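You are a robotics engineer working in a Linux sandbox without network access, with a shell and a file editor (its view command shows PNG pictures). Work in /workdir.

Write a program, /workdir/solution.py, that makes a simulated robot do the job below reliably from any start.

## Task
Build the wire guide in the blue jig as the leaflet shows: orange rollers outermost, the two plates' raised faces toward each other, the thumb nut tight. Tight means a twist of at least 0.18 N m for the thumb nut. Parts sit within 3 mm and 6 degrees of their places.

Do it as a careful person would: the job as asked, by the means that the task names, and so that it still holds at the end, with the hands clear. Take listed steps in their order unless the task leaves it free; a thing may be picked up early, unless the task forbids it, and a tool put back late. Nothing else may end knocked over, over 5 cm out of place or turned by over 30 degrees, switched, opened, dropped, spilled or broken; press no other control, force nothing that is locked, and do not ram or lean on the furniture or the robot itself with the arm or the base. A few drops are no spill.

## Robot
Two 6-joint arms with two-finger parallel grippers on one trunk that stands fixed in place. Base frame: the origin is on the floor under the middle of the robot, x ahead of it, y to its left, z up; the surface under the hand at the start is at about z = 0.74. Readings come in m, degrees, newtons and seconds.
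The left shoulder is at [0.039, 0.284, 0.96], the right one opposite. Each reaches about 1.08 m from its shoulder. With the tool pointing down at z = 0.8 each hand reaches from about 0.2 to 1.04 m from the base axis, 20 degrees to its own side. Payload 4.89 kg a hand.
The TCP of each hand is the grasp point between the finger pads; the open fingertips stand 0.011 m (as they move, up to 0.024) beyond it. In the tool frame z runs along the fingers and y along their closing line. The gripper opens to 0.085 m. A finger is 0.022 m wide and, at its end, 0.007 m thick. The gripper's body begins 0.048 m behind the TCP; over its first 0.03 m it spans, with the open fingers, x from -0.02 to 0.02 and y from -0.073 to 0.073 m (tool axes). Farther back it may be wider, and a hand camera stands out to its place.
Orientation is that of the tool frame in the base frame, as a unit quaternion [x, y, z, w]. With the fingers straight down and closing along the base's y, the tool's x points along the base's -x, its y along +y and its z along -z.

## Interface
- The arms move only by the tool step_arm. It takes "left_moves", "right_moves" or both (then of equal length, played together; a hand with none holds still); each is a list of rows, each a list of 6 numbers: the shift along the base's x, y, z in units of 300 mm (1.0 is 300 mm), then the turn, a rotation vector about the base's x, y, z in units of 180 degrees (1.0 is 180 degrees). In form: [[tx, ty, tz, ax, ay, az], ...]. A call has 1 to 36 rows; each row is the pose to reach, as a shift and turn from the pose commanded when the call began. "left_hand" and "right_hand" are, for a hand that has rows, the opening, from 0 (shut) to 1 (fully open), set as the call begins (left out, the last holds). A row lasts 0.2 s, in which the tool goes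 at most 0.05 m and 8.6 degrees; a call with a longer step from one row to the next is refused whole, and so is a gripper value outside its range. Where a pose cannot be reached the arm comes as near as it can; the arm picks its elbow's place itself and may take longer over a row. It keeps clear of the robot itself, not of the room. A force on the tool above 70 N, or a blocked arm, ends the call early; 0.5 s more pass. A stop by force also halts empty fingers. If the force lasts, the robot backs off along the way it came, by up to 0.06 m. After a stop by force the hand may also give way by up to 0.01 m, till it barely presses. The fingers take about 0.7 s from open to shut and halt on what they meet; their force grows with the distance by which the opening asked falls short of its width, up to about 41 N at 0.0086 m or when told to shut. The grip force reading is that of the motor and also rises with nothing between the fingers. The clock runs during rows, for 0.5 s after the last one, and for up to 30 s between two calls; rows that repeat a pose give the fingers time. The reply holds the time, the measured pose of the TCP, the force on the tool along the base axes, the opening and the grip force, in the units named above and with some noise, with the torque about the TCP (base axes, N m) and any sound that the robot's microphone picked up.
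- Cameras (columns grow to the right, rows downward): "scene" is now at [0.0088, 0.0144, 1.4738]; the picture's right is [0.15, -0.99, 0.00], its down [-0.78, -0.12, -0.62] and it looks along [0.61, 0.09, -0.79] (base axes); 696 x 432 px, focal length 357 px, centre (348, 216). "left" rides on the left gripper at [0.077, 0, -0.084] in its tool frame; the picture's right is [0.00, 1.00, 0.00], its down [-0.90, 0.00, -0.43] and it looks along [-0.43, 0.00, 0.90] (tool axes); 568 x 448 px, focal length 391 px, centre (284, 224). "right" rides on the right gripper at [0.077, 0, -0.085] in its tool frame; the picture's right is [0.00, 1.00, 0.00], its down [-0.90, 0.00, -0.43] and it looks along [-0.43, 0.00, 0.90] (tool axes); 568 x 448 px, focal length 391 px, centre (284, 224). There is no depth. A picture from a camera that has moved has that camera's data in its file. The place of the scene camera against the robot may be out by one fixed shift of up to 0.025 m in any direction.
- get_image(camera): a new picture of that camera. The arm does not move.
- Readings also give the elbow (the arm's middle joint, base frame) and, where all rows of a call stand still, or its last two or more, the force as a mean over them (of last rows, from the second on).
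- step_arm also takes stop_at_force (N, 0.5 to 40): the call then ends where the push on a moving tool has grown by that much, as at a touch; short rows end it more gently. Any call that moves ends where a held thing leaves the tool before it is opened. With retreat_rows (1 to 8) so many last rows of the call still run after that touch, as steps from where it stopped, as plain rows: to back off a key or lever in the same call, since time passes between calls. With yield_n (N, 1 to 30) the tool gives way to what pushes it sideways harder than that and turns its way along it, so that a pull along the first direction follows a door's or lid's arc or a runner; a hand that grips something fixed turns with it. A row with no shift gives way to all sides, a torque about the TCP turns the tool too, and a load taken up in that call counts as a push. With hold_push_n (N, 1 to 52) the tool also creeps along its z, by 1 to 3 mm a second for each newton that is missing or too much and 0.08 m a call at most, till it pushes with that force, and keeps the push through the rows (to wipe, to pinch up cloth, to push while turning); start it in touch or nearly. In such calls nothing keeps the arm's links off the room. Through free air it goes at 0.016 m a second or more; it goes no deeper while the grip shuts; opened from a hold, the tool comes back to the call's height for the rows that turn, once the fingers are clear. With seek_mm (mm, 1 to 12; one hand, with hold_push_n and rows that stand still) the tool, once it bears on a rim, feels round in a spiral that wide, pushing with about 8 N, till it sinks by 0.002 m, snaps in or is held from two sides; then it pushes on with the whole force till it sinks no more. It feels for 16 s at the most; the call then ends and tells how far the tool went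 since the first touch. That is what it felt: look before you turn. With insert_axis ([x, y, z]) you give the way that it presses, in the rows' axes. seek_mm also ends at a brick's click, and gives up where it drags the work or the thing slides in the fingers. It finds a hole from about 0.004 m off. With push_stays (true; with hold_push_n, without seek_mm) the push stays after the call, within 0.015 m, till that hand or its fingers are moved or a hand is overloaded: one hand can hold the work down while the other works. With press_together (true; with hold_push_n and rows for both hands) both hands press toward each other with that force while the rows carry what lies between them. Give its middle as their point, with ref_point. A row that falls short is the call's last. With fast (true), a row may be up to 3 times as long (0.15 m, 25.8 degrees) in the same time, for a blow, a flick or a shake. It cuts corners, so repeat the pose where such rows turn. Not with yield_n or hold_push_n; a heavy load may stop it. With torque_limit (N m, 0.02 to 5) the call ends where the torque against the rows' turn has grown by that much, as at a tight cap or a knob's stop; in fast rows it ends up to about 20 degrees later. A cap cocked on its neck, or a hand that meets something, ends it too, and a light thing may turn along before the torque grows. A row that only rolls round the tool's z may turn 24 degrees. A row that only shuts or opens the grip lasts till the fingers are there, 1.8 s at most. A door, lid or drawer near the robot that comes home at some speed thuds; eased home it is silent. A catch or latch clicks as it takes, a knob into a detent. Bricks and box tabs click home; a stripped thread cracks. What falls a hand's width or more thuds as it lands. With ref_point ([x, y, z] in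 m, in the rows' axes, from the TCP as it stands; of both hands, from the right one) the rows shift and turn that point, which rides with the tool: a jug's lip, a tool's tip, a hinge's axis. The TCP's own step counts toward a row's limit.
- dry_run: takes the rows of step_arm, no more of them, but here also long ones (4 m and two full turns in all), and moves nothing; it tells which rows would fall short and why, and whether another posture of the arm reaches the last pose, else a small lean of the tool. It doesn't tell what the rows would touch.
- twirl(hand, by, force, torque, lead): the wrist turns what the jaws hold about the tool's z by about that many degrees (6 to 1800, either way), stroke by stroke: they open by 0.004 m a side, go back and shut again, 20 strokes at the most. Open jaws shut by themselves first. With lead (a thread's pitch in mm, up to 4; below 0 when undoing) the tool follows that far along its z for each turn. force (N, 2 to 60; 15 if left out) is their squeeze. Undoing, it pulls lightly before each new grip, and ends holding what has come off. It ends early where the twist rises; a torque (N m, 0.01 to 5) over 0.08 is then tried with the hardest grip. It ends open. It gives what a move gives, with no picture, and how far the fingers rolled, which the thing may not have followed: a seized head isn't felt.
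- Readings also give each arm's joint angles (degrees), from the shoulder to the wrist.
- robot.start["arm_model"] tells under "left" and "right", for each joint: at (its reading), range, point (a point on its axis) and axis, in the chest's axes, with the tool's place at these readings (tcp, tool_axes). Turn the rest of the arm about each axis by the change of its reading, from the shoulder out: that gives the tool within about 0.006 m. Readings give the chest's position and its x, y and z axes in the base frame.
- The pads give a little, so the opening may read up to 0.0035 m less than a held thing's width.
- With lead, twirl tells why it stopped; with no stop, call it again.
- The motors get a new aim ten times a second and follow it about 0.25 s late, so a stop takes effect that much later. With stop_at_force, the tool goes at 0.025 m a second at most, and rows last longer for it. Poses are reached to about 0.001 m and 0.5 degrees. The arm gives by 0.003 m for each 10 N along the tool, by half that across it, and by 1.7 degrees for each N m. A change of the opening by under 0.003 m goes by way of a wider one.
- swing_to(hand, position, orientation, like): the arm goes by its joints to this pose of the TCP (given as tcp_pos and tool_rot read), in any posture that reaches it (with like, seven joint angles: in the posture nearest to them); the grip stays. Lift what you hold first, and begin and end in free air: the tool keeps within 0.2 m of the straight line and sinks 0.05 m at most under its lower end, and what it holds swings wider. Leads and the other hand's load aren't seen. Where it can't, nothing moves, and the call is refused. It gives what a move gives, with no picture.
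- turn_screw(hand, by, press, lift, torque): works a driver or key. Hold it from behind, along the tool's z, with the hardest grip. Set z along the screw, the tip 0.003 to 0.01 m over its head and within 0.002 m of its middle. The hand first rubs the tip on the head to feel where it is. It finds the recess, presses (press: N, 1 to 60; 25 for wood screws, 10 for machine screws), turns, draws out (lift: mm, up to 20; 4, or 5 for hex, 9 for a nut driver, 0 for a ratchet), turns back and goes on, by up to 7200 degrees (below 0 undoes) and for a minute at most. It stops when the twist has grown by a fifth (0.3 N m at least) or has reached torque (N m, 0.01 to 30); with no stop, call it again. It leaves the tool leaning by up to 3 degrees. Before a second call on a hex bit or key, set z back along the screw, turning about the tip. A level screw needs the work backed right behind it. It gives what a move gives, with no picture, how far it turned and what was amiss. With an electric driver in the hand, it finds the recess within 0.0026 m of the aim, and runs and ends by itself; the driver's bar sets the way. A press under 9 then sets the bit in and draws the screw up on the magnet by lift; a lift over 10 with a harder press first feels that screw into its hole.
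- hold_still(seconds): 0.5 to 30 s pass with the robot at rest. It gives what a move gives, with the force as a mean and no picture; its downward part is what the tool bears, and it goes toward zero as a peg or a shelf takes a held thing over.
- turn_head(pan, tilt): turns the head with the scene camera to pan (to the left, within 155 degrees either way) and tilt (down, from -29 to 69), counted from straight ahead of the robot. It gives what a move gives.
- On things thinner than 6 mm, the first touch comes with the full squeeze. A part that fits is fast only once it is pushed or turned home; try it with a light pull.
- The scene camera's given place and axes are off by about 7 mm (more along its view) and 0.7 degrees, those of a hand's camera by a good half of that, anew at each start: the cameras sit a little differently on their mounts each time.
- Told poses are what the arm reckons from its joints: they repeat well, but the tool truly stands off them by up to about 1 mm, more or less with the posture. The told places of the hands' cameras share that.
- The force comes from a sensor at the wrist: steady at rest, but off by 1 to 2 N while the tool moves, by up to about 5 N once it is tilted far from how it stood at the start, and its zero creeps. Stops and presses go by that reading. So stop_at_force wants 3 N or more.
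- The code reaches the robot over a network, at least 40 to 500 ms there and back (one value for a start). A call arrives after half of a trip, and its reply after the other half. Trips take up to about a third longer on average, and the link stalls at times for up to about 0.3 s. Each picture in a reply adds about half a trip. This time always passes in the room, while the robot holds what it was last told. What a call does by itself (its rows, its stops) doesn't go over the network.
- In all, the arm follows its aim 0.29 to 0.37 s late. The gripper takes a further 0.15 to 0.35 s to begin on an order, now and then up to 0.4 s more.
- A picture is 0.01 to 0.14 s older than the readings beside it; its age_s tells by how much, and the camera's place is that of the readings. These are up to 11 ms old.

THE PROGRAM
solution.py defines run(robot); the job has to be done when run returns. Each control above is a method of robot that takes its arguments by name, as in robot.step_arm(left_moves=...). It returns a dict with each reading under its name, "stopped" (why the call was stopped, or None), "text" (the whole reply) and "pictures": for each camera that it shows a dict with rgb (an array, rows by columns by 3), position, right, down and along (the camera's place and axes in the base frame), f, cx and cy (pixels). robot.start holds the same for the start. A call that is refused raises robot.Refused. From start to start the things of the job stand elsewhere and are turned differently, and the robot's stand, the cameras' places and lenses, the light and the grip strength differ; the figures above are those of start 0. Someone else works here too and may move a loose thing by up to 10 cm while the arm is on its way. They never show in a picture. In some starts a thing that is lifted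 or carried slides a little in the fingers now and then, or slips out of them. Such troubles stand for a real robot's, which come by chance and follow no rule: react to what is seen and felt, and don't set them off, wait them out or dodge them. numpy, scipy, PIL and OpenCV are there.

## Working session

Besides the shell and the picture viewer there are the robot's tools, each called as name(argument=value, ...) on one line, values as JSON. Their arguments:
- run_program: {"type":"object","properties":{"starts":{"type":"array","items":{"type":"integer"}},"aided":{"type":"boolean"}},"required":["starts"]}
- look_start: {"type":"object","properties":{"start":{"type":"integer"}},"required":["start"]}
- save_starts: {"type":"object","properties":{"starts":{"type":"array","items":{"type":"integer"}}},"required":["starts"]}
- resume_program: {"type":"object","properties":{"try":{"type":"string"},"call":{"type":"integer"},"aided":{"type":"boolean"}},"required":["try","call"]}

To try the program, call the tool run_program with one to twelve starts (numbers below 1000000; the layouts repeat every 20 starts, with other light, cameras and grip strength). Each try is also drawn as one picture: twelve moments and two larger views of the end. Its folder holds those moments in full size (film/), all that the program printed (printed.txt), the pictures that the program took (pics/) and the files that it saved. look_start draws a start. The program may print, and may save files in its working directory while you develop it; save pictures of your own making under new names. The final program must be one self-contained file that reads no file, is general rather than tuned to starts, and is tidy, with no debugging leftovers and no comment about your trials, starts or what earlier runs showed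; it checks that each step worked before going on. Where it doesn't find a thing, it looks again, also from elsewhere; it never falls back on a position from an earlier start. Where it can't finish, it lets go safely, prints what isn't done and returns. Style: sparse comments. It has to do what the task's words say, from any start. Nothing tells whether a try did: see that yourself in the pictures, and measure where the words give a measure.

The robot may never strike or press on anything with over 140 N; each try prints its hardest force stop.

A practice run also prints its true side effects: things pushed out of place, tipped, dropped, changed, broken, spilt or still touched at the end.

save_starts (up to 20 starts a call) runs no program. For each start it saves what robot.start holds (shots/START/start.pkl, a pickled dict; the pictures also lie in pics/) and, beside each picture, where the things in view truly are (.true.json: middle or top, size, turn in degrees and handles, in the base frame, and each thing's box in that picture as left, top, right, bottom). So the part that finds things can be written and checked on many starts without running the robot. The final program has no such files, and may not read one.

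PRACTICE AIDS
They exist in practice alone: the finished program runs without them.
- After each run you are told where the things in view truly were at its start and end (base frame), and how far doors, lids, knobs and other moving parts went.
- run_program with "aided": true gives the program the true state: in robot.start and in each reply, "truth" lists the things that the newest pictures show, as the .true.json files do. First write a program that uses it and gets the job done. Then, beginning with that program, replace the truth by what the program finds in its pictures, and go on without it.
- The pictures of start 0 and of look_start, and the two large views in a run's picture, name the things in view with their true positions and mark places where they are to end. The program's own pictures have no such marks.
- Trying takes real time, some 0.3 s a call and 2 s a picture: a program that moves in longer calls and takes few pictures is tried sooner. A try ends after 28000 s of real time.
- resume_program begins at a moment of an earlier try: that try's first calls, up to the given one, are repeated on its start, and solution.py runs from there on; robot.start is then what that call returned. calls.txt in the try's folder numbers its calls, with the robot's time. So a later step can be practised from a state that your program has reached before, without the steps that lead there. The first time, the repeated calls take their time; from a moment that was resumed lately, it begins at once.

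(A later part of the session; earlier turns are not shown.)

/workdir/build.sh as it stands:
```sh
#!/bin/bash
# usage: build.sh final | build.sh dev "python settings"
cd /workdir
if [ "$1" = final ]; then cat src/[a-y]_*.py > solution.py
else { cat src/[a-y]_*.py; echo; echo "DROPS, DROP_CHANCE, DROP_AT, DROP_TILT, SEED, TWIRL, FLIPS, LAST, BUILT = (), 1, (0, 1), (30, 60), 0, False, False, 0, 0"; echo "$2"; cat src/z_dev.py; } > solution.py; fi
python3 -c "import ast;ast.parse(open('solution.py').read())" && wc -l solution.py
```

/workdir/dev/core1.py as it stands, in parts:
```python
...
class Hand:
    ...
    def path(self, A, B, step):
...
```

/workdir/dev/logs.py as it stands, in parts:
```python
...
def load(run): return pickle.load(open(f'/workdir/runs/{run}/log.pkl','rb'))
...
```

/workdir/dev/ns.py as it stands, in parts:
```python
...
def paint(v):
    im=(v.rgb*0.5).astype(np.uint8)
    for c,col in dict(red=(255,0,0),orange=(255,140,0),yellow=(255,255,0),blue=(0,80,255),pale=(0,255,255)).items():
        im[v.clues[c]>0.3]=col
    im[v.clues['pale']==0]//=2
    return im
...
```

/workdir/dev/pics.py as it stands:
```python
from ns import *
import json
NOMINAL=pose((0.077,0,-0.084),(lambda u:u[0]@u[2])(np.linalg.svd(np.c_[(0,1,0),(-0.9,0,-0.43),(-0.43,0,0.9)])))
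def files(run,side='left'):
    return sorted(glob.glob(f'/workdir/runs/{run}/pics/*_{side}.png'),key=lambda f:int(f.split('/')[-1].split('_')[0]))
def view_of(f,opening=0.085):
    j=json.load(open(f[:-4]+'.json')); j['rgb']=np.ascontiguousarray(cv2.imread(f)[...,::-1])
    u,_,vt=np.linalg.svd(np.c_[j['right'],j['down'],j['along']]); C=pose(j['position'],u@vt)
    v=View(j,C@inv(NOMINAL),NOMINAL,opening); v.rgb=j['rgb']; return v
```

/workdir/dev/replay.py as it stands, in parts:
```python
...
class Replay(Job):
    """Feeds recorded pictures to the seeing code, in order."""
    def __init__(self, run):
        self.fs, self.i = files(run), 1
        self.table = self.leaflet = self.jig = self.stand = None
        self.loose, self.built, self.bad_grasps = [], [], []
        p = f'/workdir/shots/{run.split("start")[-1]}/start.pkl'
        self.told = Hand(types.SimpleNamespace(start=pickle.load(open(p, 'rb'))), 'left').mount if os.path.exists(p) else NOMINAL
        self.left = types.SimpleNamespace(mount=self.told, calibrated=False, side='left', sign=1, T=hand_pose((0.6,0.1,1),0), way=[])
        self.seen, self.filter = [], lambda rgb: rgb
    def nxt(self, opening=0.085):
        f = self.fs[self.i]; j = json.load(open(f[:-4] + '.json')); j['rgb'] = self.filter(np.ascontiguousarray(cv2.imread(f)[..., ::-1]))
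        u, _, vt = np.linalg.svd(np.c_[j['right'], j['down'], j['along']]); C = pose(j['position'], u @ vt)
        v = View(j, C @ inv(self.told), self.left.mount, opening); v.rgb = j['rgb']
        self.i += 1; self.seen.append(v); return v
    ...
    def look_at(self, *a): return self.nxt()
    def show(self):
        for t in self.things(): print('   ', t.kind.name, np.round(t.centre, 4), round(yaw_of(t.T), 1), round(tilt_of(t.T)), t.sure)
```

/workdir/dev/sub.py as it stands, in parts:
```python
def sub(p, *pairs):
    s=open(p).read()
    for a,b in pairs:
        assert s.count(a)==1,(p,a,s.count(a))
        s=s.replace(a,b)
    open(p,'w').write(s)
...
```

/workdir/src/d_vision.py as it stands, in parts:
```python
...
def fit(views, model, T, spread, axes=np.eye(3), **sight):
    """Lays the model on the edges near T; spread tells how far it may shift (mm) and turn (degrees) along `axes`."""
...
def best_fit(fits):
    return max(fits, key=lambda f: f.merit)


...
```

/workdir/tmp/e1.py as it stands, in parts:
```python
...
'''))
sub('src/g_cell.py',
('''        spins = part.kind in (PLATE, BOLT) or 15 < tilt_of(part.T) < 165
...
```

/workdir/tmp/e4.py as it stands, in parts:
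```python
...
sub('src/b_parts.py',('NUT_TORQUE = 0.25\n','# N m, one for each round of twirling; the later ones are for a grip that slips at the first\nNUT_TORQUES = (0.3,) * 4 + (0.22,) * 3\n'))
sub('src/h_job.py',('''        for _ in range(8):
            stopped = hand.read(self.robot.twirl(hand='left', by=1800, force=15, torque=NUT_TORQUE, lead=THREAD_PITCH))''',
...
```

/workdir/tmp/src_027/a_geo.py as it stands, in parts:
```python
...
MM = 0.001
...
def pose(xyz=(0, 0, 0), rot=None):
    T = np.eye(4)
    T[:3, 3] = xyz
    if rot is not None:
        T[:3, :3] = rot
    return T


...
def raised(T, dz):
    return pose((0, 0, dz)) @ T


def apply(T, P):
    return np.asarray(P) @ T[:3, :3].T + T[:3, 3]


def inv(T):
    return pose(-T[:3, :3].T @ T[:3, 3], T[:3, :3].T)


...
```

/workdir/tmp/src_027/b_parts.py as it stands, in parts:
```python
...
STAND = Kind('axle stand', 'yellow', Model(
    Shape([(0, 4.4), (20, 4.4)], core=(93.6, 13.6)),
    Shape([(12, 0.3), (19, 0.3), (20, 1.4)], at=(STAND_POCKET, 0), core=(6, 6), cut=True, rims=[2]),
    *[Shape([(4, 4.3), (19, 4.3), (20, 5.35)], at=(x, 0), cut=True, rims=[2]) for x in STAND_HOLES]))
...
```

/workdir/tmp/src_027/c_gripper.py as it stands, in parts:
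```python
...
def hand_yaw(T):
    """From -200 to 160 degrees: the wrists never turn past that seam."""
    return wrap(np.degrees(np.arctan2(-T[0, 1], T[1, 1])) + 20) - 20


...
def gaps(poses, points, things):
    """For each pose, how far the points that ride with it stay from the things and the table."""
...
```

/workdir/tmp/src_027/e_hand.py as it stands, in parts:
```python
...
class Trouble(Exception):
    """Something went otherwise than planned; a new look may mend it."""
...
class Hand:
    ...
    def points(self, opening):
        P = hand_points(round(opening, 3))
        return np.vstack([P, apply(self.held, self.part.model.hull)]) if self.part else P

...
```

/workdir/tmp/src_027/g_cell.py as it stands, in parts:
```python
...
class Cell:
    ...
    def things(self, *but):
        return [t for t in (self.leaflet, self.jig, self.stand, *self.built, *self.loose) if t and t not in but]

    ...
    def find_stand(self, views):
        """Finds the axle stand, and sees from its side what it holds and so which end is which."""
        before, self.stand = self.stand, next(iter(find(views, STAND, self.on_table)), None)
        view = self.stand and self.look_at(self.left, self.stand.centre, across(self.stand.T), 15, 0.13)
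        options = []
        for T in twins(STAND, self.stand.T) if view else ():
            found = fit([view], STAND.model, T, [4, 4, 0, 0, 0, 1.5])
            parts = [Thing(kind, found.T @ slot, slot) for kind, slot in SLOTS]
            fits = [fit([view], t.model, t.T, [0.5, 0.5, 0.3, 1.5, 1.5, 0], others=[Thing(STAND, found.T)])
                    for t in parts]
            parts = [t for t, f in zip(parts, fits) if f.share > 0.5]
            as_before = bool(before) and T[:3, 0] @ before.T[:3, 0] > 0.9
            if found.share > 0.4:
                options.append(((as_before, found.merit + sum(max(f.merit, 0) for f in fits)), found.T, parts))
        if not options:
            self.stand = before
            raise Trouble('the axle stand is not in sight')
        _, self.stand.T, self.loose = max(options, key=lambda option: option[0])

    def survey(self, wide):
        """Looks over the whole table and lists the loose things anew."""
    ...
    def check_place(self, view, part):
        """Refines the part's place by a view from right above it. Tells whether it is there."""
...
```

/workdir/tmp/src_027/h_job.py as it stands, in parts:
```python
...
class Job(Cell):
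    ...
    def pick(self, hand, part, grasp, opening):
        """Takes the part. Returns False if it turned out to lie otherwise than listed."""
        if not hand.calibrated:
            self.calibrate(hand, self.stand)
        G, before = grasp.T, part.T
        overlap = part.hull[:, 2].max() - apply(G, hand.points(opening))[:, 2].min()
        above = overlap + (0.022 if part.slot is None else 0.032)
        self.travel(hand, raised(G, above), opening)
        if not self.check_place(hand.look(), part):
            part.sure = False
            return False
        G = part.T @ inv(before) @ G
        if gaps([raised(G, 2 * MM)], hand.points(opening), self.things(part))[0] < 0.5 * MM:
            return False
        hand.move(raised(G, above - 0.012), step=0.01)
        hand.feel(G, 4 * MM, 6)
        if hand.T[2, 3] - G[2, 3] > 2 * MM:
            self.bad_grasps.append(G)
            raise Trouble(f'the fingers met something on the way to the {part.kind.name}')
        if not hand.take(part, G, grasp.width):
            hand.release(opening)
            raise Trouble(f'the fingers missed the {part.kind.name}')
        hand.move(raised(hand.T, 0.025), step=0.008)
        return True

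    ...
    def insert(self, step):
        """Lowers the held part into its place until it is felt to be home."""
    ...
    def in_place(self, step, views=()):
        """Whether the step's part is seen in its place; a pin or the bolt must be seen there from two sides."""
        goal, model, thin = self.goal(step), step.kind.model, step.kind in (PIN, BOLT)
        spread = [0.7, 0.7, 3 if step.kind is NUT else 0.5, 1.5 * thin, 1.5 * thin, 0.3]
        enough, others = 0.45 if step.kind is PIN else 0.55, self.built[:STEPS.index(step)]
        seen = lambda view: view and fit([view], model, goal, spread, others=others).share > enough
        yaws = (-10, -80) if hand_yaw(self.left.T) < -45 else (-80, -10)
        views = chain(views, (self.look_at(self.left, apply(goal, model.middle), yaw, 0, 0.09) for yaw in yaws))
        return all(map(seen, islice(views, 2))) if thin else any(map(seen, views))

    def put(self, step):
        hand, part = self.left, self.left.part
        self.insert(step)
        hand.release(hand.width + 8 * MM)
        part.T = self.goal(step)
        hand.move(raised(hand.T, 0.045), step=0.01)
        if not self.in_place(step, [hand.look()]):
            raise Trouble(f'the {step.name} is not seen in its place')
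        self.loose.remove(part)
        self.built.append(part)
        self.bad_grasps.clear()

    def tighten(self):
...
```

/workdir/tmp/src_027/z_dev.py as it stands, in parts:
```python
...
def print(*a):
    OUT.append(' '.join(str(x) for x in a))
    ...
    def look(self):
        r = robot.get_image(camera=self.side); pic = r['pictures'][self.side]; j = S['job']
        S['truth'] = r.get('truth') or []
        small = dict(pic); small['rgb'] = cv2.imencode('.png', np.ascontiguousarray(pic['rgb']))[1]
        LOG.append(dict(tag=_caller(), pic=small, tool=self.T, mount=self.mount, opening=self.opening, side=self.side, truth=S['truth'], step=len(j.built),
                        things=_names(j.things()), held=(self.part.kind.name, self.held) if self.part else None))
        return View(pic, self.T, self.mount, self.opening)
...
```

View /workdir/tmp/m.png

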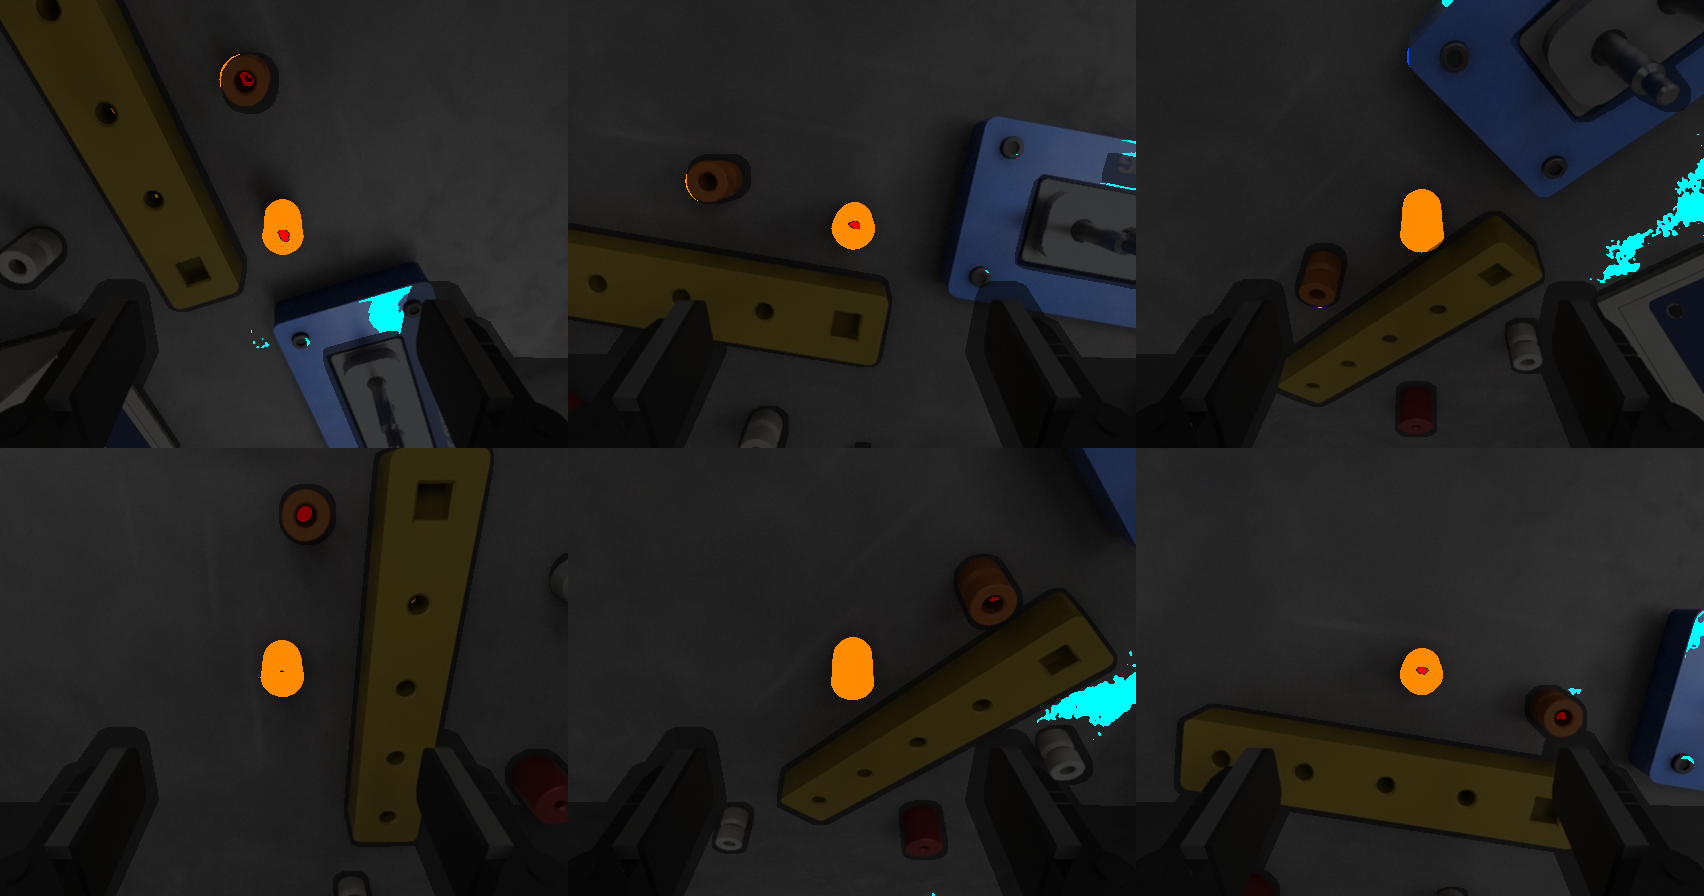

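```bash
cd /workdir && python3 - <<'E'
import sys; sys.path.insert(0,'dev')
from sub import *
sub('src/g_cell.py',
("""            found = fit([view], STAND.model, T, [4, 4, 0, 0, 0, 1.5])
""","""            found = best_fit(fit([view], STAND.model, T @ pose((x * MM, 0, 0)), [4, 4, 0, 0, 0, 1.5])
                             for x in (-14, -7, 0, 7, 14))
"""),
("""        self.loose, self.built, self.bad_grasps = [], [], []
""","""        self.loose, self.built, self.bad_grasps, self.doubts = [], [], [], 0
"""))
sub('src/h_job.py',
("""        if not self.check_place(hand.look(), part):
            part.sure = False
            return False
        G = part.T @ inv(before) @ G
        if gaps([raised(G, 2 * MM)], hand.points(opening), self.things(part))[0] < 0.5 * MM:
            return False
""","""        part.sure = self.check_place(hand.look(), part)
        G = part.T @ inv(before) @ G
        if not part.sure or gaps([raised(G, 2 * MM)], hand.points(opening), self.things(part))[0] < 0.5 * MM:
            self.doubts += 1
            if self.doubts % 3 == 0:
                raise Trouble(f'the {part.kind.name} does not lie as it seemed to')
            return False
"""),
("""        self.bad_grasps.clear()
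""","""        self.bad_grasps, self.doubts = [], 0
"""),
("""        yaws = (-10, -80) if hand_yaw(self.left.T) < -45 else (-80, -10)
        views = chain(views, (self.look_at(self.left, apply(goal, model.middle), yaw, 0, 0.09) for yaw in yaws))
        return all(map(seen, islice(views, 2))) if thin else any(map(seen, views))
""","""        yaws = (-10, -50, 30) if hand_yaw(self.left.T) < -45 else (-50, -10, 30)
        views = chain(views, (self.look_at(self.left, apply(goal, model.middle), yaw, 0, 0.09) for yaw in yaws))
        return len(list(islice(filter(seen, views), 1 + thin))) > thin
"""))
E
cat > tmp/r2017.py <<'E'
import sys; sys.path.insert(0,'/workdir/dev')
from replay import *
r=Replay('027_start2017'); r.survey(False); r.show()
r.i=1; ims=[paint(r.nxt()) for _ in range(6)]
cv2.imwrite('tmp/m.png',np.vstack([np.hstack(ims[:3]),np.hstack(ims[3:])])[...,::-1])
import json
for t in json.load(open('shots/2017/pics/000_scene.true.json')): print(t if isinstance(t,str) else (t['name'],t.get('centre') or t.get('top')))
E
python3 tmp/r2017.py
```

```text
    leaflet [1.0213 0.1301 0.8735] -90.6 0 True
    jig [0.7598 0.0792 0.7512] -89.7 0 False
    axle stand [ 0.729  -0.1518  0.75  ] -90.7 0 True
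    bolt [ 0.73   -0.0718  0.7832] -90.7 0 True
    axle pin [ 0.7295 -0.1118  0.769 ] -90.7 0 True
    axle pin [ 0.729  -0.1518  0.769 ] -90.7 0 True
    axle pin [ 0.7285 -0.1918  0.769 ] -90.7 0 True
    axle pin [ 0.728  -0.2318  0.769 ] -90.7 0 True
    rail plate [0.8389 0.3562 0.746 ] -91.0 0 False
    rail plate [0.7048 0.3492 0.746 ] -118.9 180 False
    orange roller [ 0.8288 -0.1886  0.752 ] 90.0 0 True
    orange roller [ 0.7846 -0.1759  0.752 ] 45.0 0 True
    spacer [0.6057 0.1546 0.753 ] 135.0 0 True
    thumb nut [ 0.653  -0.0443  0.748 ] 0.0 0 True
    white roller [0.878  0.0209 0.752 ] 0.0 0 True
    white roller [ 0.8805 -0.2141  0.752 ] 90.0 0 True
time_s
things
```

View /workdir/tmp/m.png

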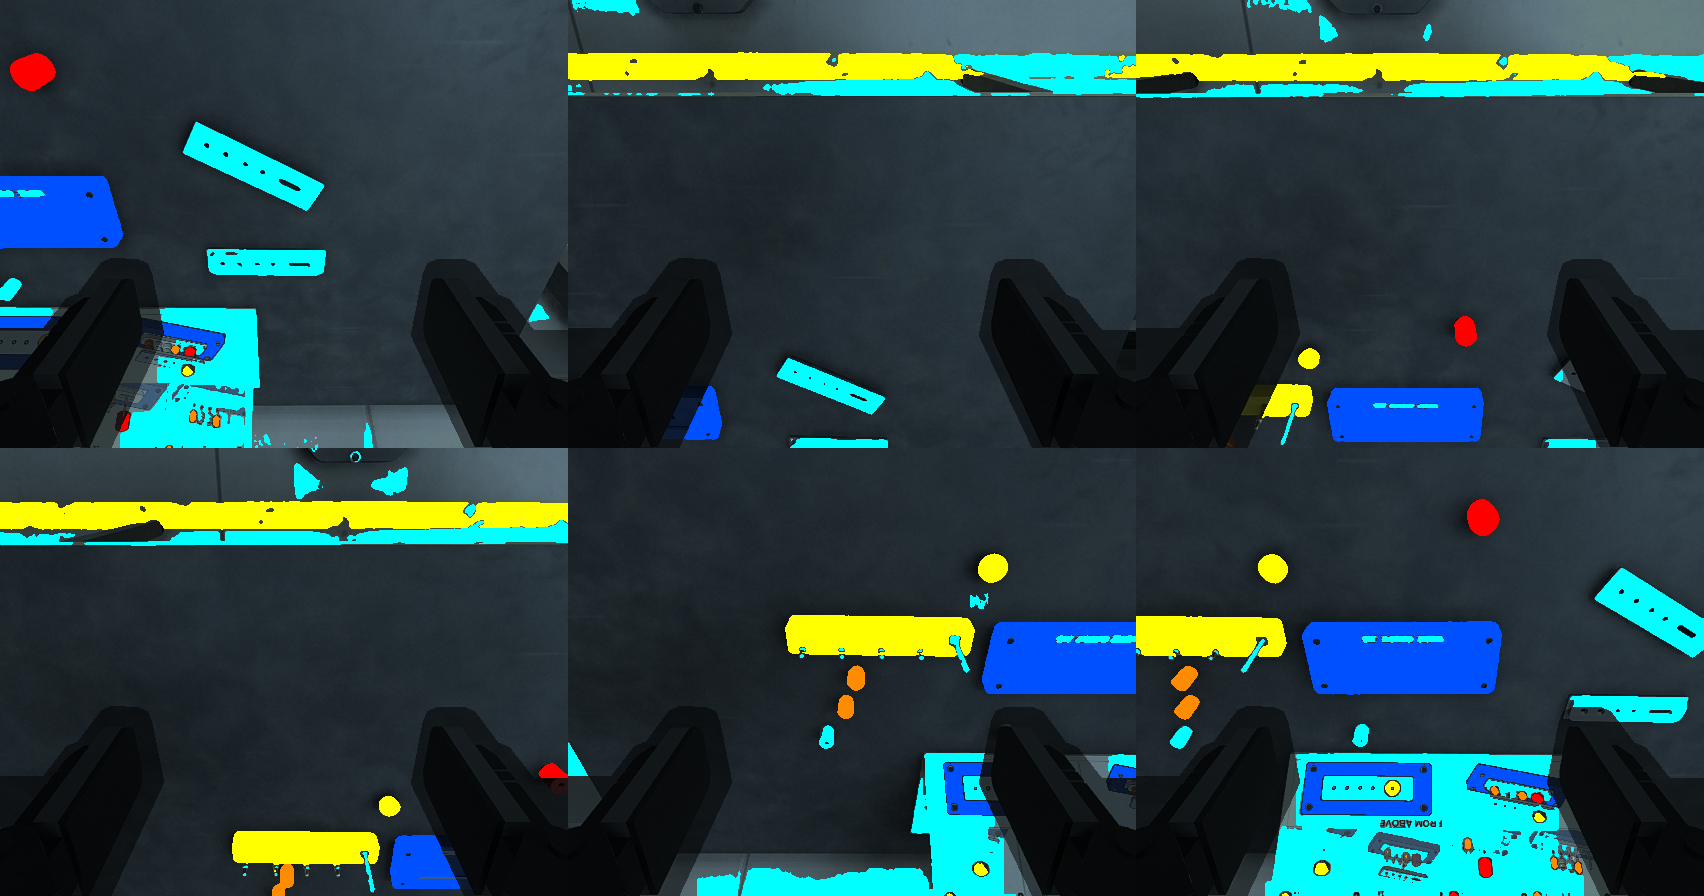

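```bash
cd /workdir && cat > dev/t_stress.py <<'E'
import sys; sys.path.insert(0,'/workdir/dev')
from replay import *
from scipy.optimize import linear_sum_assignment
rng=np.random.default_rng(1)
u8=lambda x: np.clip(x,0,255).astype(np.uint8)
F=dict(plain=lambda x:x, warm=lambda x:u8(x*np.array([1.2,1,0.75])), cold=lambda x:u8(x*np.array([0.78,1,1.15])), green=lambda x:u8(x*np.array([0.85,1.1,0.85])),
 dark=lambda x:u8(x*0.55+rng.normal(0,2,x.shape)), bright=lambda x:u8(x*1.5), blur=lambda x:cv2.GaussianBlur(x,(0,0),1.0), grain=lambda x:u8(x+rng.normal(0,5,x.shape)))
runs=sys.argv[1:][int(os.environ['PART'])::2]
for run in runs:
    ref=None; out=[]
    for name,f in F.items():
        r=Replay(run); r.filter=f
        try: r.survey(False)
        except Exception as e: out.append(f'{name}: EXC {e}'); continue
        now=[(t.kind.name,t.centre,t.sure) for t in r.things()]
        if ref is None: ref=now; out.append(f'n={len(now)} unsure={sum(not t[2] for t in now[3:])} fing={np.median(r.seen[0].soft[r.seen[0].fingers>0],axis=0).round()}'); continue
        bad=[]
        for n,c,s in ref:
            d=min([np.linalg.norm(c-c2) for n2,c2,_ in now if n2==n],default=9)
            if d>(0.02 if n=='leaflet' else 0.008): bad.append(f'{n} {d*1000:.0f}')
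        out.append(f'{name}: '+(', '.join(bad) if bad else 'ok')+f' u{sum(not t[2] for t in now[3:])}')
    print(run,' | '.join(out),flush=True)
E
export OMP_NUM_THREADS=1 OPENBLAS_NUM_THREADS=1; R=$(ls runs | grep -E '^027'); time (PART=0 python3 dev/t_stress.py $R > tmp/s0.txt 2>&1 & PART=1 python3 dev/t_stress.py $R > tmp/s1.txt 2>&1; wait); cat tmp/s0.txt tmp/s1.txt
```

```text
027_start2000 n=16 unsure=2 fing=[45. 43. 44.] | warm: ok u2 | cold: ok u2 | green: ok u2 | dark: ok u2 | bright: ok u2 | blur: ok u2 | grain: ok u2
027_start2003 n=16 unsure=2 fing=[47. 48. 47.] | warm: ok u2 | cold: ok u2 | green: ok u2 | dark: ok u2 | bright: ok u2 | blur: ok u2 | grain: ok u2
027_start2007 n=16 unsure=2 fing=[40. 41. 42.] | warm: ok u2 | cold: ok u3 | green: ok u2 | dark: ok u4 | bright: ok u2 | blur: ok u2 | grain: ok u2
027_start2009 n=16 unsure=2 fing=[47. 45. 42.] | warm: ok u2 | cold: ok u2 | green: ok u2 | dark: ok u2 | bright: ok u3 | blur: ok u2 | grain: ok u2
027_start2017 n=16 unsure=2 fing=[40. 51. 56.] | warm: ok u2 | cold: ok u2 | green: ok u2 | dark: ok u2 | bright: ok u2 | blur: ok u2 | grain: ok u2
027_start2002 n=16 unsure=2 fing=[54. 52. 51.] | warm: ok u2 | cold: ok u2 | green: ok u2 | dark: ok u2 | bright: ok u2 | blur: ok u2 | grain: ok u2
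027_start2005 n=16 unsure=2 fing=[55. 54. 52.] | warm: ok u2 | cold: ok u2 | green: ok u2 | dark: ok u2 | bright: orange roller 305 u2 | blur: ok u2 | grain: ok u2
027_start2008 n=16 unsure=4 fing=[47. 46. 45.] | warm: ok u4 | cold: ok u4 | green: ok u4 | dark: ok u4 | bright: ok u2 | blur: ok u6 | grain: ok u4
027_start2012 n=16 unsure=2 fing=[71. 73. 76.] | warm: ok u2 | cold: ok u2 | green: ok u2 | dark: ok u2 | bright: ok u2 | blur: ok u2 | grain: ok u2
027_start2018 n=16 unsure=2 fing=[54. 51. 48.] | warm: ok u2 | cold: ok u2 | green: ok u2 | dark: ok u2 | bright: ok u2 | blur: ok u2 | grain: ok u2
real	6m31.157s
user	9m35.835s
sys	0m7.044s
```

```bash
cd /workdir && ./build.sh final && awk 'length>120' solution.py | head; python3 -m pyflakes solution.py 2>/dev/null; rm -rf tmp/src_028; cp -r src tmp/src_028
```

```text
1428 solution.py
```

run_program(starts=[2017,2002,3001,3004,3006,3010,3011,3013,3014,3015,3016,3019])

```text
start 2017: the program ran to its end; ended at 678 s after 337 calls; force stops 0; side effects: none; picture: runs/032_start2017/film.png
truly, at the start (base frame, m): square head bolt middle [0.731, -0.071, 0.783], turned -91.0 degrees; rail plate middle [0.84, 0.357, 0.746], turned -91.0 degrees; rail plate middle [0.706, 0.35, 0.746], turned -119.0 degrees; axle pin middle [0.73, -0.111, 0.769], turned -91.0 degrees; orange roller middle [0.828, -0.188, 0.752], turned 10.0 degrees; axle pin middle [0.729, -0.151, 0.769], turned -91.0 degrees; white roller middle [0.88, -0.214, 0.752], turned -94.0 degrees; axle pin middle [0.729, -0.191, 0.769], turned -91.0 degrees; white roller middle [0.877, 0.021, 0.752], turned 180.0 degrees; axle pin middle [0.728, -0.23, 0.769], turned -91.0 degrees; orange roller middle [0.784, -0.176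, 0.752], turned -131.0 degrees; spacer middle [0.606, 0.156, 0.753], turned 133.0 degrees; thumb nut middle [0.653, -0.043, 0.748], turned 60.0 degrees; axle stand middle [0.729, -0.151, 0.75], turned -91.0 degrees
truly, at the end (base frame, m): rail plate middle [0.76, 0.08, 0.762], turned -90.0 degrees; rail plate middle [0.76, 0.081, 0.8], turned -90.0 degrees; axle pin middle [0.76, 0.089, 0.781], turned -138.0 degrees; orange roller middle [0.761, 0.026, 0.78], turned -170.0 degrees; spacer middle [0.76, 0.121, 0.781], turned 89.0 degrees; thumb nut middle [0.76, 0.121, 0.814], turned -47.0 degrees
The wire guide is built and the thumb nut is tight.

start 2002: the program ran to its end; ended at 762 s after 321 calls; force stops 0; side effects: none; picture: runs/032_start2002/film.png
truly, at the start (base frame, m): square head bolt middle [0.774, -0.029, 0.783], turned -96.0 degrees; rail plate middle [0.555, 0.306, 0.746], turned 98.0 degrees; rail plate middle [0.774, 0.44, 0.746], turned -109.0 degrees; axle pin middle [0.77, -0.068, 0.769], turned -96.0 degrees; orange roller middle [0.857, -0.145, 0.752], turned 67.0 degrees; axle pin middle [0.767, -0.108, 0.769], turned -96.0 degrees; white roller middle [0.604, 0.182, 0.752], turned -161.0 degrees; axle pin middle [0.763, -0.148, 0.769], turned -96.0 degrees; white roller middle [0.515, -0.024, 0.752], turned -36.0 degrees; axle pin middle [0.759, -0.188, 0.769], turned -96.0 degrees; orange roller middle [0.648, 0.052, 0.752], turned -99.0 degrees; spacer middle [0.697, 0.019, 0.753], turned 85.0 degrees; thumb nut middle [0.665, -0.105, 0.748], turned -67.0 degrees; leaflet middle [0.965, 0.112, 0.873], turned -97.0 degrees; axle stand middle [0.767, -0.108, 0.75], turned -96.0 degrees
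truly, at the end (base frame, m): rail plate middle [0.71, 0.18, 0.762], turned -90.0 degrees; rail plate middle [0.71, 0.18, 0.8], turned -90.0 degrees; axle pin middle [0.71, 0.146, 0.781], turned -137.0 degrees; axle pin middle [0.71, 0.168, 0.781], turned -136.0 degrees; axle pin middle [0.71, 0.188, 0.781], turned -138.0 degrees; spacer middle [0.71, 0.22, 0.781], turned 43.0 degrees; thumb nut middle [0.71, 0.221, 0.814], turned 142.0 degrees
Looking again: the thumb nut slipped out.
The wire guide is built and the thumb nut is tight.

start 3001: the program ran to its end; ended at 778 s after 364 calls; force stops 0; side effects: none; picture: runs/032_start3001/film.png
truly, at the start (base frame, m): square head bolt middle [0.735, -0.077, 0.783], turned -79.0 degrees; rail plate middle [0.573, 0.284, 0.746], turned 103.0 degrees; rail plate middle [0.684, 0.357, 0.746], turned -110.0 degrees; axle pin middle [0.742, -0.117, 0.769], turned -79.0 degrees; orange roller middle [0.82, -0.231, 0.752], turned -74.0 degrees; axle pin middle [0.749, -0.156, 0.769], turned -79.0 degrees; white roller middle [0.504, -0.143, 0.752], turned 103.0 degrees; axle pin middle [0.757, -0.195, 0.769], turned -79.0 degrees; white roller middle [0.676, -0.149, 0.752], turned -110.0 degrees; axle pin middle [0.764, -0.235, 0.769], turned -79.0 degrees; orange roller middle [0.782, 0.185, 0.752], turned -47.0 degrees; spacer middle [0.556, 0.146, 0.753], turned -18.0 degrees; thumb nut middle [0.449, 0.041, 0.748], turned -165.0 degrees; axle stand middle [0.749, -0.156, 0.75], turned -79.0 degrees
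truly, at the end (base frame, m): rail plate middle [0.66, 0.08, 0.762], turned -90.0 degrees; rail plate middle [0.66, 0.08, 0.8], turned -90.0 degrees; axle pin middle [0.66, 0.046, 0.781], turned -126.0 degrees; axle pin middle [0.66, 0.068, 0.781], turned -127.0 degrees; axle pin middle [0.66, 0.088, 0.781], turned -127.0 degrees; spacer middle [0.66, 0.12, 0.781], turned -65.0 degrees; thumb nut middle [0.66, 0.12, 0.814], turned 89.0 degrees
Looking again: one white roller is missing.
The wire guide is built and the thumb nut is tight.

start 3004: the program ran to its end; ended at 588 s after 275 calls; force stops 0; side effects: none; picture: runs/032_start3004/film.png
truly, at the start (base frame, m): square head bolt middle [0.762, -0.016, 0.783], turned -89.0 degrees; rail plate middle [0.594, 0.39, 0.746], turned 154.0 degrees; rail plate middle [0.768, 0.42, 0.746], turned -90.0 degrees; axle pin middle [0.763, -0.056, 0.769], turned -89.0 degrees; orange roller middle [0.667, 0.296, 0.752], turned 1.0 degrees; axle pin middle [0.764, -0.096, 0.769], turned -89.0 degrees; white roller middle [0.845, 0.262, 0.752], turned 143.0 degrees; axle pin middle [0.764, -0.136, 0.769], turned -89.0 degrees; white roller middle [0.681, 0.238, 0.752], turned 141.0 degrees; axle pin middle [0.765, -0.176, 0.769], turned -89.0 degrees; orange roller middle [0.864, 0.138, 0.752], turned 148.0 degrees; spacer middle [0.643, 0.109, 0.753], turned -64.0 degrees; thumb nut middle [0.581, -0.144, 0.748], turned 99.0 degrees; axle stand middle [0.764, -0.096, 0.75], turned -89.0 degrees
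truly, at the end (base frame, m): rail plate middle [0.76, 0.18, 0.762], turned -90.0 degrees; rail plate middle [0.76, 0.18, 0.8], turned -90.0 degrees; axle pin middle [0.76, 0.146, 0.781], turned -131.0 degrees; axle pin middle [0.76, 0.168, 0.781], turned -131.0 degrees; axle pin middle [0.76, 0.188, 0.781], turned -131.0 degrees; spacer middle [0.76, 0.22, 0.781], turned -105.0 degrees; thumb nut middle [0.76, 0.22, 0.814], turned -20.0 degrees
The wire guide is built and the thumb nut is tight.

start 3006: the program ran to its end; ended at 683 s after 302 calls; force stops 0; side effects: none; picture: runs/032_start3006/film.png
truly, at the start (base frame, m): square head bolt middle [0.773, 0.082, 0.783], turned -120.0 degrees; rail plate middle [0.536, 0.234, 0.746], turned -88.0 degrees; rail plate middle [0.778, 0.353, 0.746], turned -78.0 degrees; axle pin middle [0.754, 0.048, 0.769], turned -120.0 degrees; orange roller middle [0.581, -0.119, 0.752], turned -139.0 degrees; axle pin middle [0.734, 0.013, 0.769], turned -120.0 degrees; white roller middle [0.779, 0.194, 0.752], turned -137.0 degrees; axle pin middle [0.714, -0.022, 0.769], turned -120.0 degrees; white roller middle [0.433, 0.139, 0.752], turned 70.0 degrees; axle pin middle [0.694, -0.057, 0.769], turned -120.0 degrees; orange roller middle [0.507, 0.018, 0.752], turned 19.0 degrees; spacer middle [0.687, -0.122, 0.753], turned 24.0 degrees; thumb nut middle [0.465, -0.041, 0.748], turned -67.0 degrees; axle stand middle [0.734, 0.013, 0.75], turned -120.0 degrees
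truly, at the end (base frame, m): rail plate middle [0.66, 0.18, 0.762], turned -90.0 degrees; rail plate middle [0.66, 0.18, 0.8], turned -90.0 degrees; axle pin middle [0.66, 0.146, 0.781], turned -167.0 degrees; axle pin middle [0.66, 0.168, 0.781], turned -167.0 degrees; axle pin middle [0.66, 0.188, 0.781], turned -168.0 degrees; spacer middle [0.66, 0.22, 0.781], turned -17.0 degrees; thumb nut middle [0.66, 0.221, 0.814], turned -177.0 degrees
The wire guide is built and the thumb nut is tight.

start 3010: the program ran to its end; ended at 746 s after 368 calls; force stops 0; side effects: none; picture: runs/032_start3010/film.png
truly, at the start (base frame, m): square head bolt middle [0.766, -0.019, 0.783], turned -89.0 degrees; rail plate middle [0.552, 0.415, 0.746], turned 147.0 degrees; rail plate middle [0.78, 0.393, 0.746], turned -116.0 degrees; axle pin middle [0.766, -0.059, 0.769], turned -89.0 degrees; orange roller middle [0.795, 0.151, 0.752], turned 103.0 degrees; axle pin middle [0.767, -0.099, 0.769], turned -89.0 degrees; white roller middle [0.622, -0.086, 0.752], turned -159.0 degrees; axle pin middle [0.767, -0.139, 0.769], turned -89.0 degrees; white roller middle [0.813, -0.035, 0.752], turned 127.0 degrees; axle pin middle [0.767, -0.179, 0.769], turned -89.0 degrees; orange roller middle [0.811, -0.206, 0.752], turned 95.0 degrees; spacer middle [0.776, 0.087, 0.753], turned 132.0 degrees; thumb nut middle [0.561, 0.192, 0.748], turned 106.0 degrees; leaflet middle [0.955, 0.234, 0.873], turned -90.0 degrees; axle stand middle [0.767, -0.099, 0.75], turned -89.0 degrees
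truly, at the end (base frame, m): rail plate middle [0.71, 0.18, 0.762], turned -90.0 degrees; rail plate middle [0.71, 0.18, 0.8], turned -90.0 degrees; axle pin middle [0.71, 0.125, 0.781], turned -132.0 degrees; axle pin middle [0.71, 0.146, 0.781], turned -133.0 degrees; axle pin middle [0.71, 0.168, 0.781], turned -132.0 degrees; axle pin middle [0.71, 0.188, 0.781], turned -132.0 degrees; spacer middle [0.71, 0.22, 0.781], turned 75.0 degrees; thumb nut middle [0.71, 0.221, 0.814], turned -78.0 degrees
Looking again: the thumb nut slipped out.
The wire guide is built and the thumb nut is tight.

start 3011: the program ran to its end; ended at 707 s after 357 calls; force stops 0; side effects: none; picture: runs/032_start3011/film.png
truly, at the start (base frame, m): square head bolt middle [0.615, 0.029, 0.783], turned -77.0 degrees; rail plate middle [0.52, 0.35, 0.746], turned -128.0 degrees; rail plate middle [0.667, 0.37, 0.746], turned -64.0 degrees; axle pin middle [0.624, -0.01, 0.769], turned -77.0 degrees; orange roller middle [0.675, 0.175, 0.752], turned -61.0 degrees; axle pin middle [0.633, -0.049, 0.769], turned -77.0 degrees; white roller middle [0.517, 0.082, 0.752], turned -155.0 degrees; axle pin middle [0.641, -0.088, 0.769], turned -77.0 degrees; white roller middle [0.502, -0.055, 0.752], turned -110.0 degrees; axle pin middle [0.65, -0.127, 0.769], turned -77.0 degrees; orange roller middle [0.688, -0.197, 0.752], turned 103.0 degrees; spacer middle [0.722, -0.076, 0.753], turned -99.0 degrees; thumb nut middle [0.641, -0.245, 0.748], turned -133.0 degrees; leaflet middle [0.877, 0.167, 0.873], turned -95.0 degrees; axle stand middle [0.633, -0.049, 0.75], turned -77.0 degrees
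truly, at the end (base frame, m): rail plate middle [0.61, 0.18, 0.762], turned -90.0 degrees; rail plate middle [0.61, 0.18, 0.8], turned -90.0 degrees; axle pin middle [0.61, 0.146, 0.781], turned -120.0 degrees; axle pin middle [0.61, 0.168, 0.781], turned -121.0 degrees; axle pin middle [0.61, 0.188, 0.781], turned -120.0 degrees; spacer middle [0.61, 0.221, 0.781], turned -139.0 degrees; thumb nut middle [0.61, 0.22, 0.814], turned 120.0 degrees
Looking again: the bolt slipped out.
The wire guide is built and the thumb nut is tight.

start 3013: the program ran to its end; ended at 634 s after 303 calls; force stops 0; side effects: none; picture: runs/032_start3013/film.png
truly, at the start (base frame, m): square head bolt middle [0.61, 0.079, 0.783], turned -93.0 degrees; rail plate middle [0.429, 0.448, 0.746], turned -47.0 degrees; rail plate middle [0.571, 0.481, 0.746], turned -68.0 degrees; axle pin middle [0.608, 0.039, 0.769], turned -93.0 degrees; orange roller middle [0.714, 0.278, 0.752], turned 53.0 degrees; axle pin middle [0.606, -0.001, 0.769], turned -93.0 degrees; white roller middle [0.376, 0.215, 0.752], turned 75.0 degrees; axle pin middle [0.604, -0.04, 0.769], turned -93.0 degrees; white roller middle [0.693, 0.159, 0.752], turned -5.0 degrees; axle pin middle [0.602, -0.08, 0.769], turned -93.0 degrees; orange roller middle [0.682, -0.071, 0.752], turned 126.0 degrees; spacer middle [0.482, 0.263, 0.753], turned -25.0 degrees; thumb nut middle [0.515, -0.035, 0.748], turned -48.0 degrees; axle stand middle [0.606, -0.001, 0.75], turned -93.0 degrees; leaflet middle [0.871, 0.275, 0.873], turned -94.0 degrees
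truly, at the end (base frame, m): rail plate middle [0.61, 0.23, 0.762], turned -90.0 degrees; rail plate middle [0.61, 0.23, 0.8], turned -90.0 degrees; axle pin middle [0.61, 0.196, 0.781], turned -136.0 degrees; axle pin middle [0.61, 0.218, 0.781], turned -139.0 degrees; axle pin middle [0.61, 0.238, 0.781], turned -138.0 degrees; spacer middle [0.61, 0.27, 0.781], turned -70.0 degrees; thumb nut middle [0.61, 0.27, 0.814], turned -162.0 degrees
The wire guide is built and the thumb nut is tight.

start 3014: the program ran to its end; ended at 801 s after 406 calls; force stops 0; side effects: none; picture: runs/032_start3014/film.png
truly, at the start (base frame, m): square head bolt middle [0.757, 0.047, 0.783], turned -71.0 degrees; rail plate middle [0.594, 0.39, 0.746], turned -34.0 degrees; rail plate middle [0.807, 0.37, 0.746], turned -106.0 degrees; axle pin middle [0.77, 0.009, 0.769], turned -71.0 degrees; orange roller middle [0.558, 0.29, 0.752], turned -117.0 degrees; axle pin middle [0.783, -0.029, 0.769], turned -71.0 degrees; white roller middle [0.595, -0.065, 0.752], turned -61.0 degrees; axle pin middle [0.796, -0.067, 0.769], turned -71.0 degrees; white roller middle [0.826, 0.109, 0.752], turned -168.0 degrees; axle pin middle [0.809, -0.104, 0.769], turned -71.0 degrees; orange roller middle [0.611, 0.017, 0.752], turned -83.0 degrees; spacer middle [0.682, -0.02, 0.753], turned 31.0 degrees; thumb nut middle [0.557, 0.218, 0.748], turned 137.0 degrees; axle stand middle [0.783, -0.029, 0.75], turned -71.0 degrees
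truly, at the end (base frame, m): rail plate middle [0.71, 0.18, 0.762], turned -90.0 degrees; rail plate middle [0.71, 0.18, 0.8], turned -90.0 degrees; axle pin middle [0.71, 0.146, 0.781], turned -114.0 degrees; axle pin middle [0.71, 0.168, 0.781], turned -114.0 degrees; axle pin middle [0.71, 0.188, 0.781], turned -113.0 degrees; spacer middle [0.71, 0.221, 0.781], turned -143.0 degrees; thumb nut middle [0.71, 0.22, 0.814], turned 19.0 degrees
Looking again: the bolt slipped out.
Looking again: the spacer slipped out.
The wire guide is built and the thumb nut is tight.

start 3015: the program ran to its end; ended at 689 s after 314 calls; force stops 0; side effects: none; picture: runs/032_start3015/film.png
truly, at the start (base frame, m): square head bolt middle [0.831, -0.07, 0.783], turned -107.0 degrees; rail plate middle [0.547, 0.235, 0.746], turned -90.0 degrees; rail plate middle [0.627, 0.357, 0.746], turned -105.0 degrees; orange roller middle [0.848, 0.171, 0.752], turned -38.0 degrees; white roller middle [0.623, -0.278, 0.752], turned -104.0 degrees; axle pin middle [0.796, -0.185, 0.769], turned -107.0 degrees; white roller middle [0.741, -0.002, 0.752], turned 108.0 degrees; axle pin middle [0.784, -0.223, 0.769], turned -107.0 degrees; orange roller middle [0.608, -0.099, 0.752], turned 13.0 degrees; spacer middle [0.658, -0.057, 0.753], turned -49.0 degrees; thumb nut middle [0.781, 0.092, 0.748], turned 167.0 degrees; leaflet middle [0.991, 0.055, 0.873], turned -89.0 degrees; axle stand middle [0.808, -0.146, 0.75], turned -107.0 degrees
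truly, at the end (base frame, m): rail plate middle [0.71, 0.13, 0.762], turned -90.0 degrees; rail plate middle [0.71, 0.13, 0.8], turned -90.0 degrees; axle pin middle [0.71, 0.075, 0.781], turned -150.0 degrees; axle pin middle [0.71, 0.096, 0.781], turned -149.0 degrees; axle pin middle [0.71, 0.118, 0.781], turned -150.0 degrees; axle pin middle [0.71, 0.138, 0.781], turned -151.0 degrees; spacer middle [0.71, 0.171, 0.781], turned -93.0 degrees; thumb nut middle [0.71, 0.171, 0.814], turned 35.0 degrees
The wire guide is built and the thumb nut is tight.

start 3016: the program ran to its end; ended at 617 s after 288 calls; force stops 0; side effects: none; picture: runs/032_start3016/film.png
truly, at the start (base frame, m): square head bolt middle [0.667, -0.067, 0.783], turned -87.0 degrees; rail plate middle [0.378, 0.255, 0.746], turned 47.0 degrees; rail plate middle [0.539, 0.396, 0.746], turned -109.0 degrees; axle pin middle [0.669, -0.107, 0.769], turned -87.0 degrees; orange roller middle [0.696, 0.22, 0.752], turned -38.0 degrees; axle pin middle [0.671, -0.147, 0.769], turned -87.0 degrees; white roller middle [0.492, 0.165, 0.752], turned -176.0 degrees; axle pin middle [0.674, -0.187, 0.769], turned -87.0 degrees; white roller middle [0.533, 0.236, 0.752], turned -169.0 degrees; axle pin middle [0.676, -0.227, 0.769], turned -87.0 degrees; orange roller middle [0.47, -0.005, 0.752], turned 157.0 degrees; spacer middle [0.742, -0.214, 0.753], turned -141.0 degrees; thumb nut middle [0.564, -0.19, 0.748], turned 80.0 degrees; leaflet middle [0.862, 0.184, 0.873], turned -86.0 degrees; axle stand middle [0.671, -0.147, 0.75], turned -87.0 degrees
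truly, at the end (base frame, m): rail plate middle [0.61, 0.13, 0.762], turned -90.0 degrees; rail plate middle [0.61, 0.13, 0.8], turned -90.0 degrees; axle pin middle [0.61, 0.075, 0.781], turned -132.0 degrees; axle pin middle [0.61, 0.096, 0.781], turned -131.0 degrees; axle pin middle [0.61, 0.118, 0.781], turned -132.0 degrees; axle pin middle [0.61, 0.138, 0.781], turned -132.0 degrees; spacer middle [0.61, 0.171, 0.781], turned -180.0 degrees; thumb nut middle [0.61, 0.171, 0.814], turned -31.0 degrees
The wire guide is built and the thumb nut is tight.

start 3019: the program ran to its end; ended at 823 s after 395 calls; force stops 0; side effects: none; picture: runs/032_start3019/film.png
truly, at the start (base frame, m): rail plate middle [0.504, 0.256, 0.746], turned 173.0 degrees; rail plate middle [0.755, 0.364, 0.746], turned -90.0 degrees; axle pin middle [0.76, -0.085, 0.769], turned -83.0 degrees; orange roller middle [0.521, -0.206, 0.752], turned 131.0 degrees; axle pin middle [0.765, -0.125, 0.769], turned -83.0 degrees; white roller middle [0.767, 0.163, 0.752], turned 168.0 degrees; axle pin middle [0.77, -0.165, 0.769], turned -83.0 degrees; white roller middle [0.592, -0.013, 0.752], turned -141.0 degrees; axle pin middle [0.775, -0.204, 0.769], turned -83.0 degrees; orange roller middle [0.512, -0.14, 0.752], turned 86.0 degrees; spacer middle [0.633, -0.091, 0.753], turned 166.0 degrees; thumb nut middle [0.521, 0.116, 0.748], turned -70.0 degrees; axle stand middle [0.765, -0.125, 0.75], turned -83.0 degrees; leaflet middle [0.926, 0.091, 0.873], turned -96.0 degrees
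truly, at the end (base frame, m): rail plate middle [0.66, 0.13, 0.762], turned -90.0 degrees; rail plate middle [0.66, 0.13, 0.8], turned -90.0 degrees; axle pin middle [0.66, 0.096, 0.781], turned -127.0 degrees; axle pin middle [0.66, 0.118, 0.781], turned -126.0 degrees; axle pin middle [0.66, 0.138, 0.781], turned -127.0 degrees; spacer middle [0.66, 0.17, 0.781], turned 122.0 degrees; thumb nut middle [0.66, 0.17, 0.814], turned 175.0 degrees
Looking again: the white roller slipped out.
The wire guide is built and the thumb nut is tight.
```

```bash
cd /workdir && python3 dev/ends.py 032
```

```text
(no output)
```

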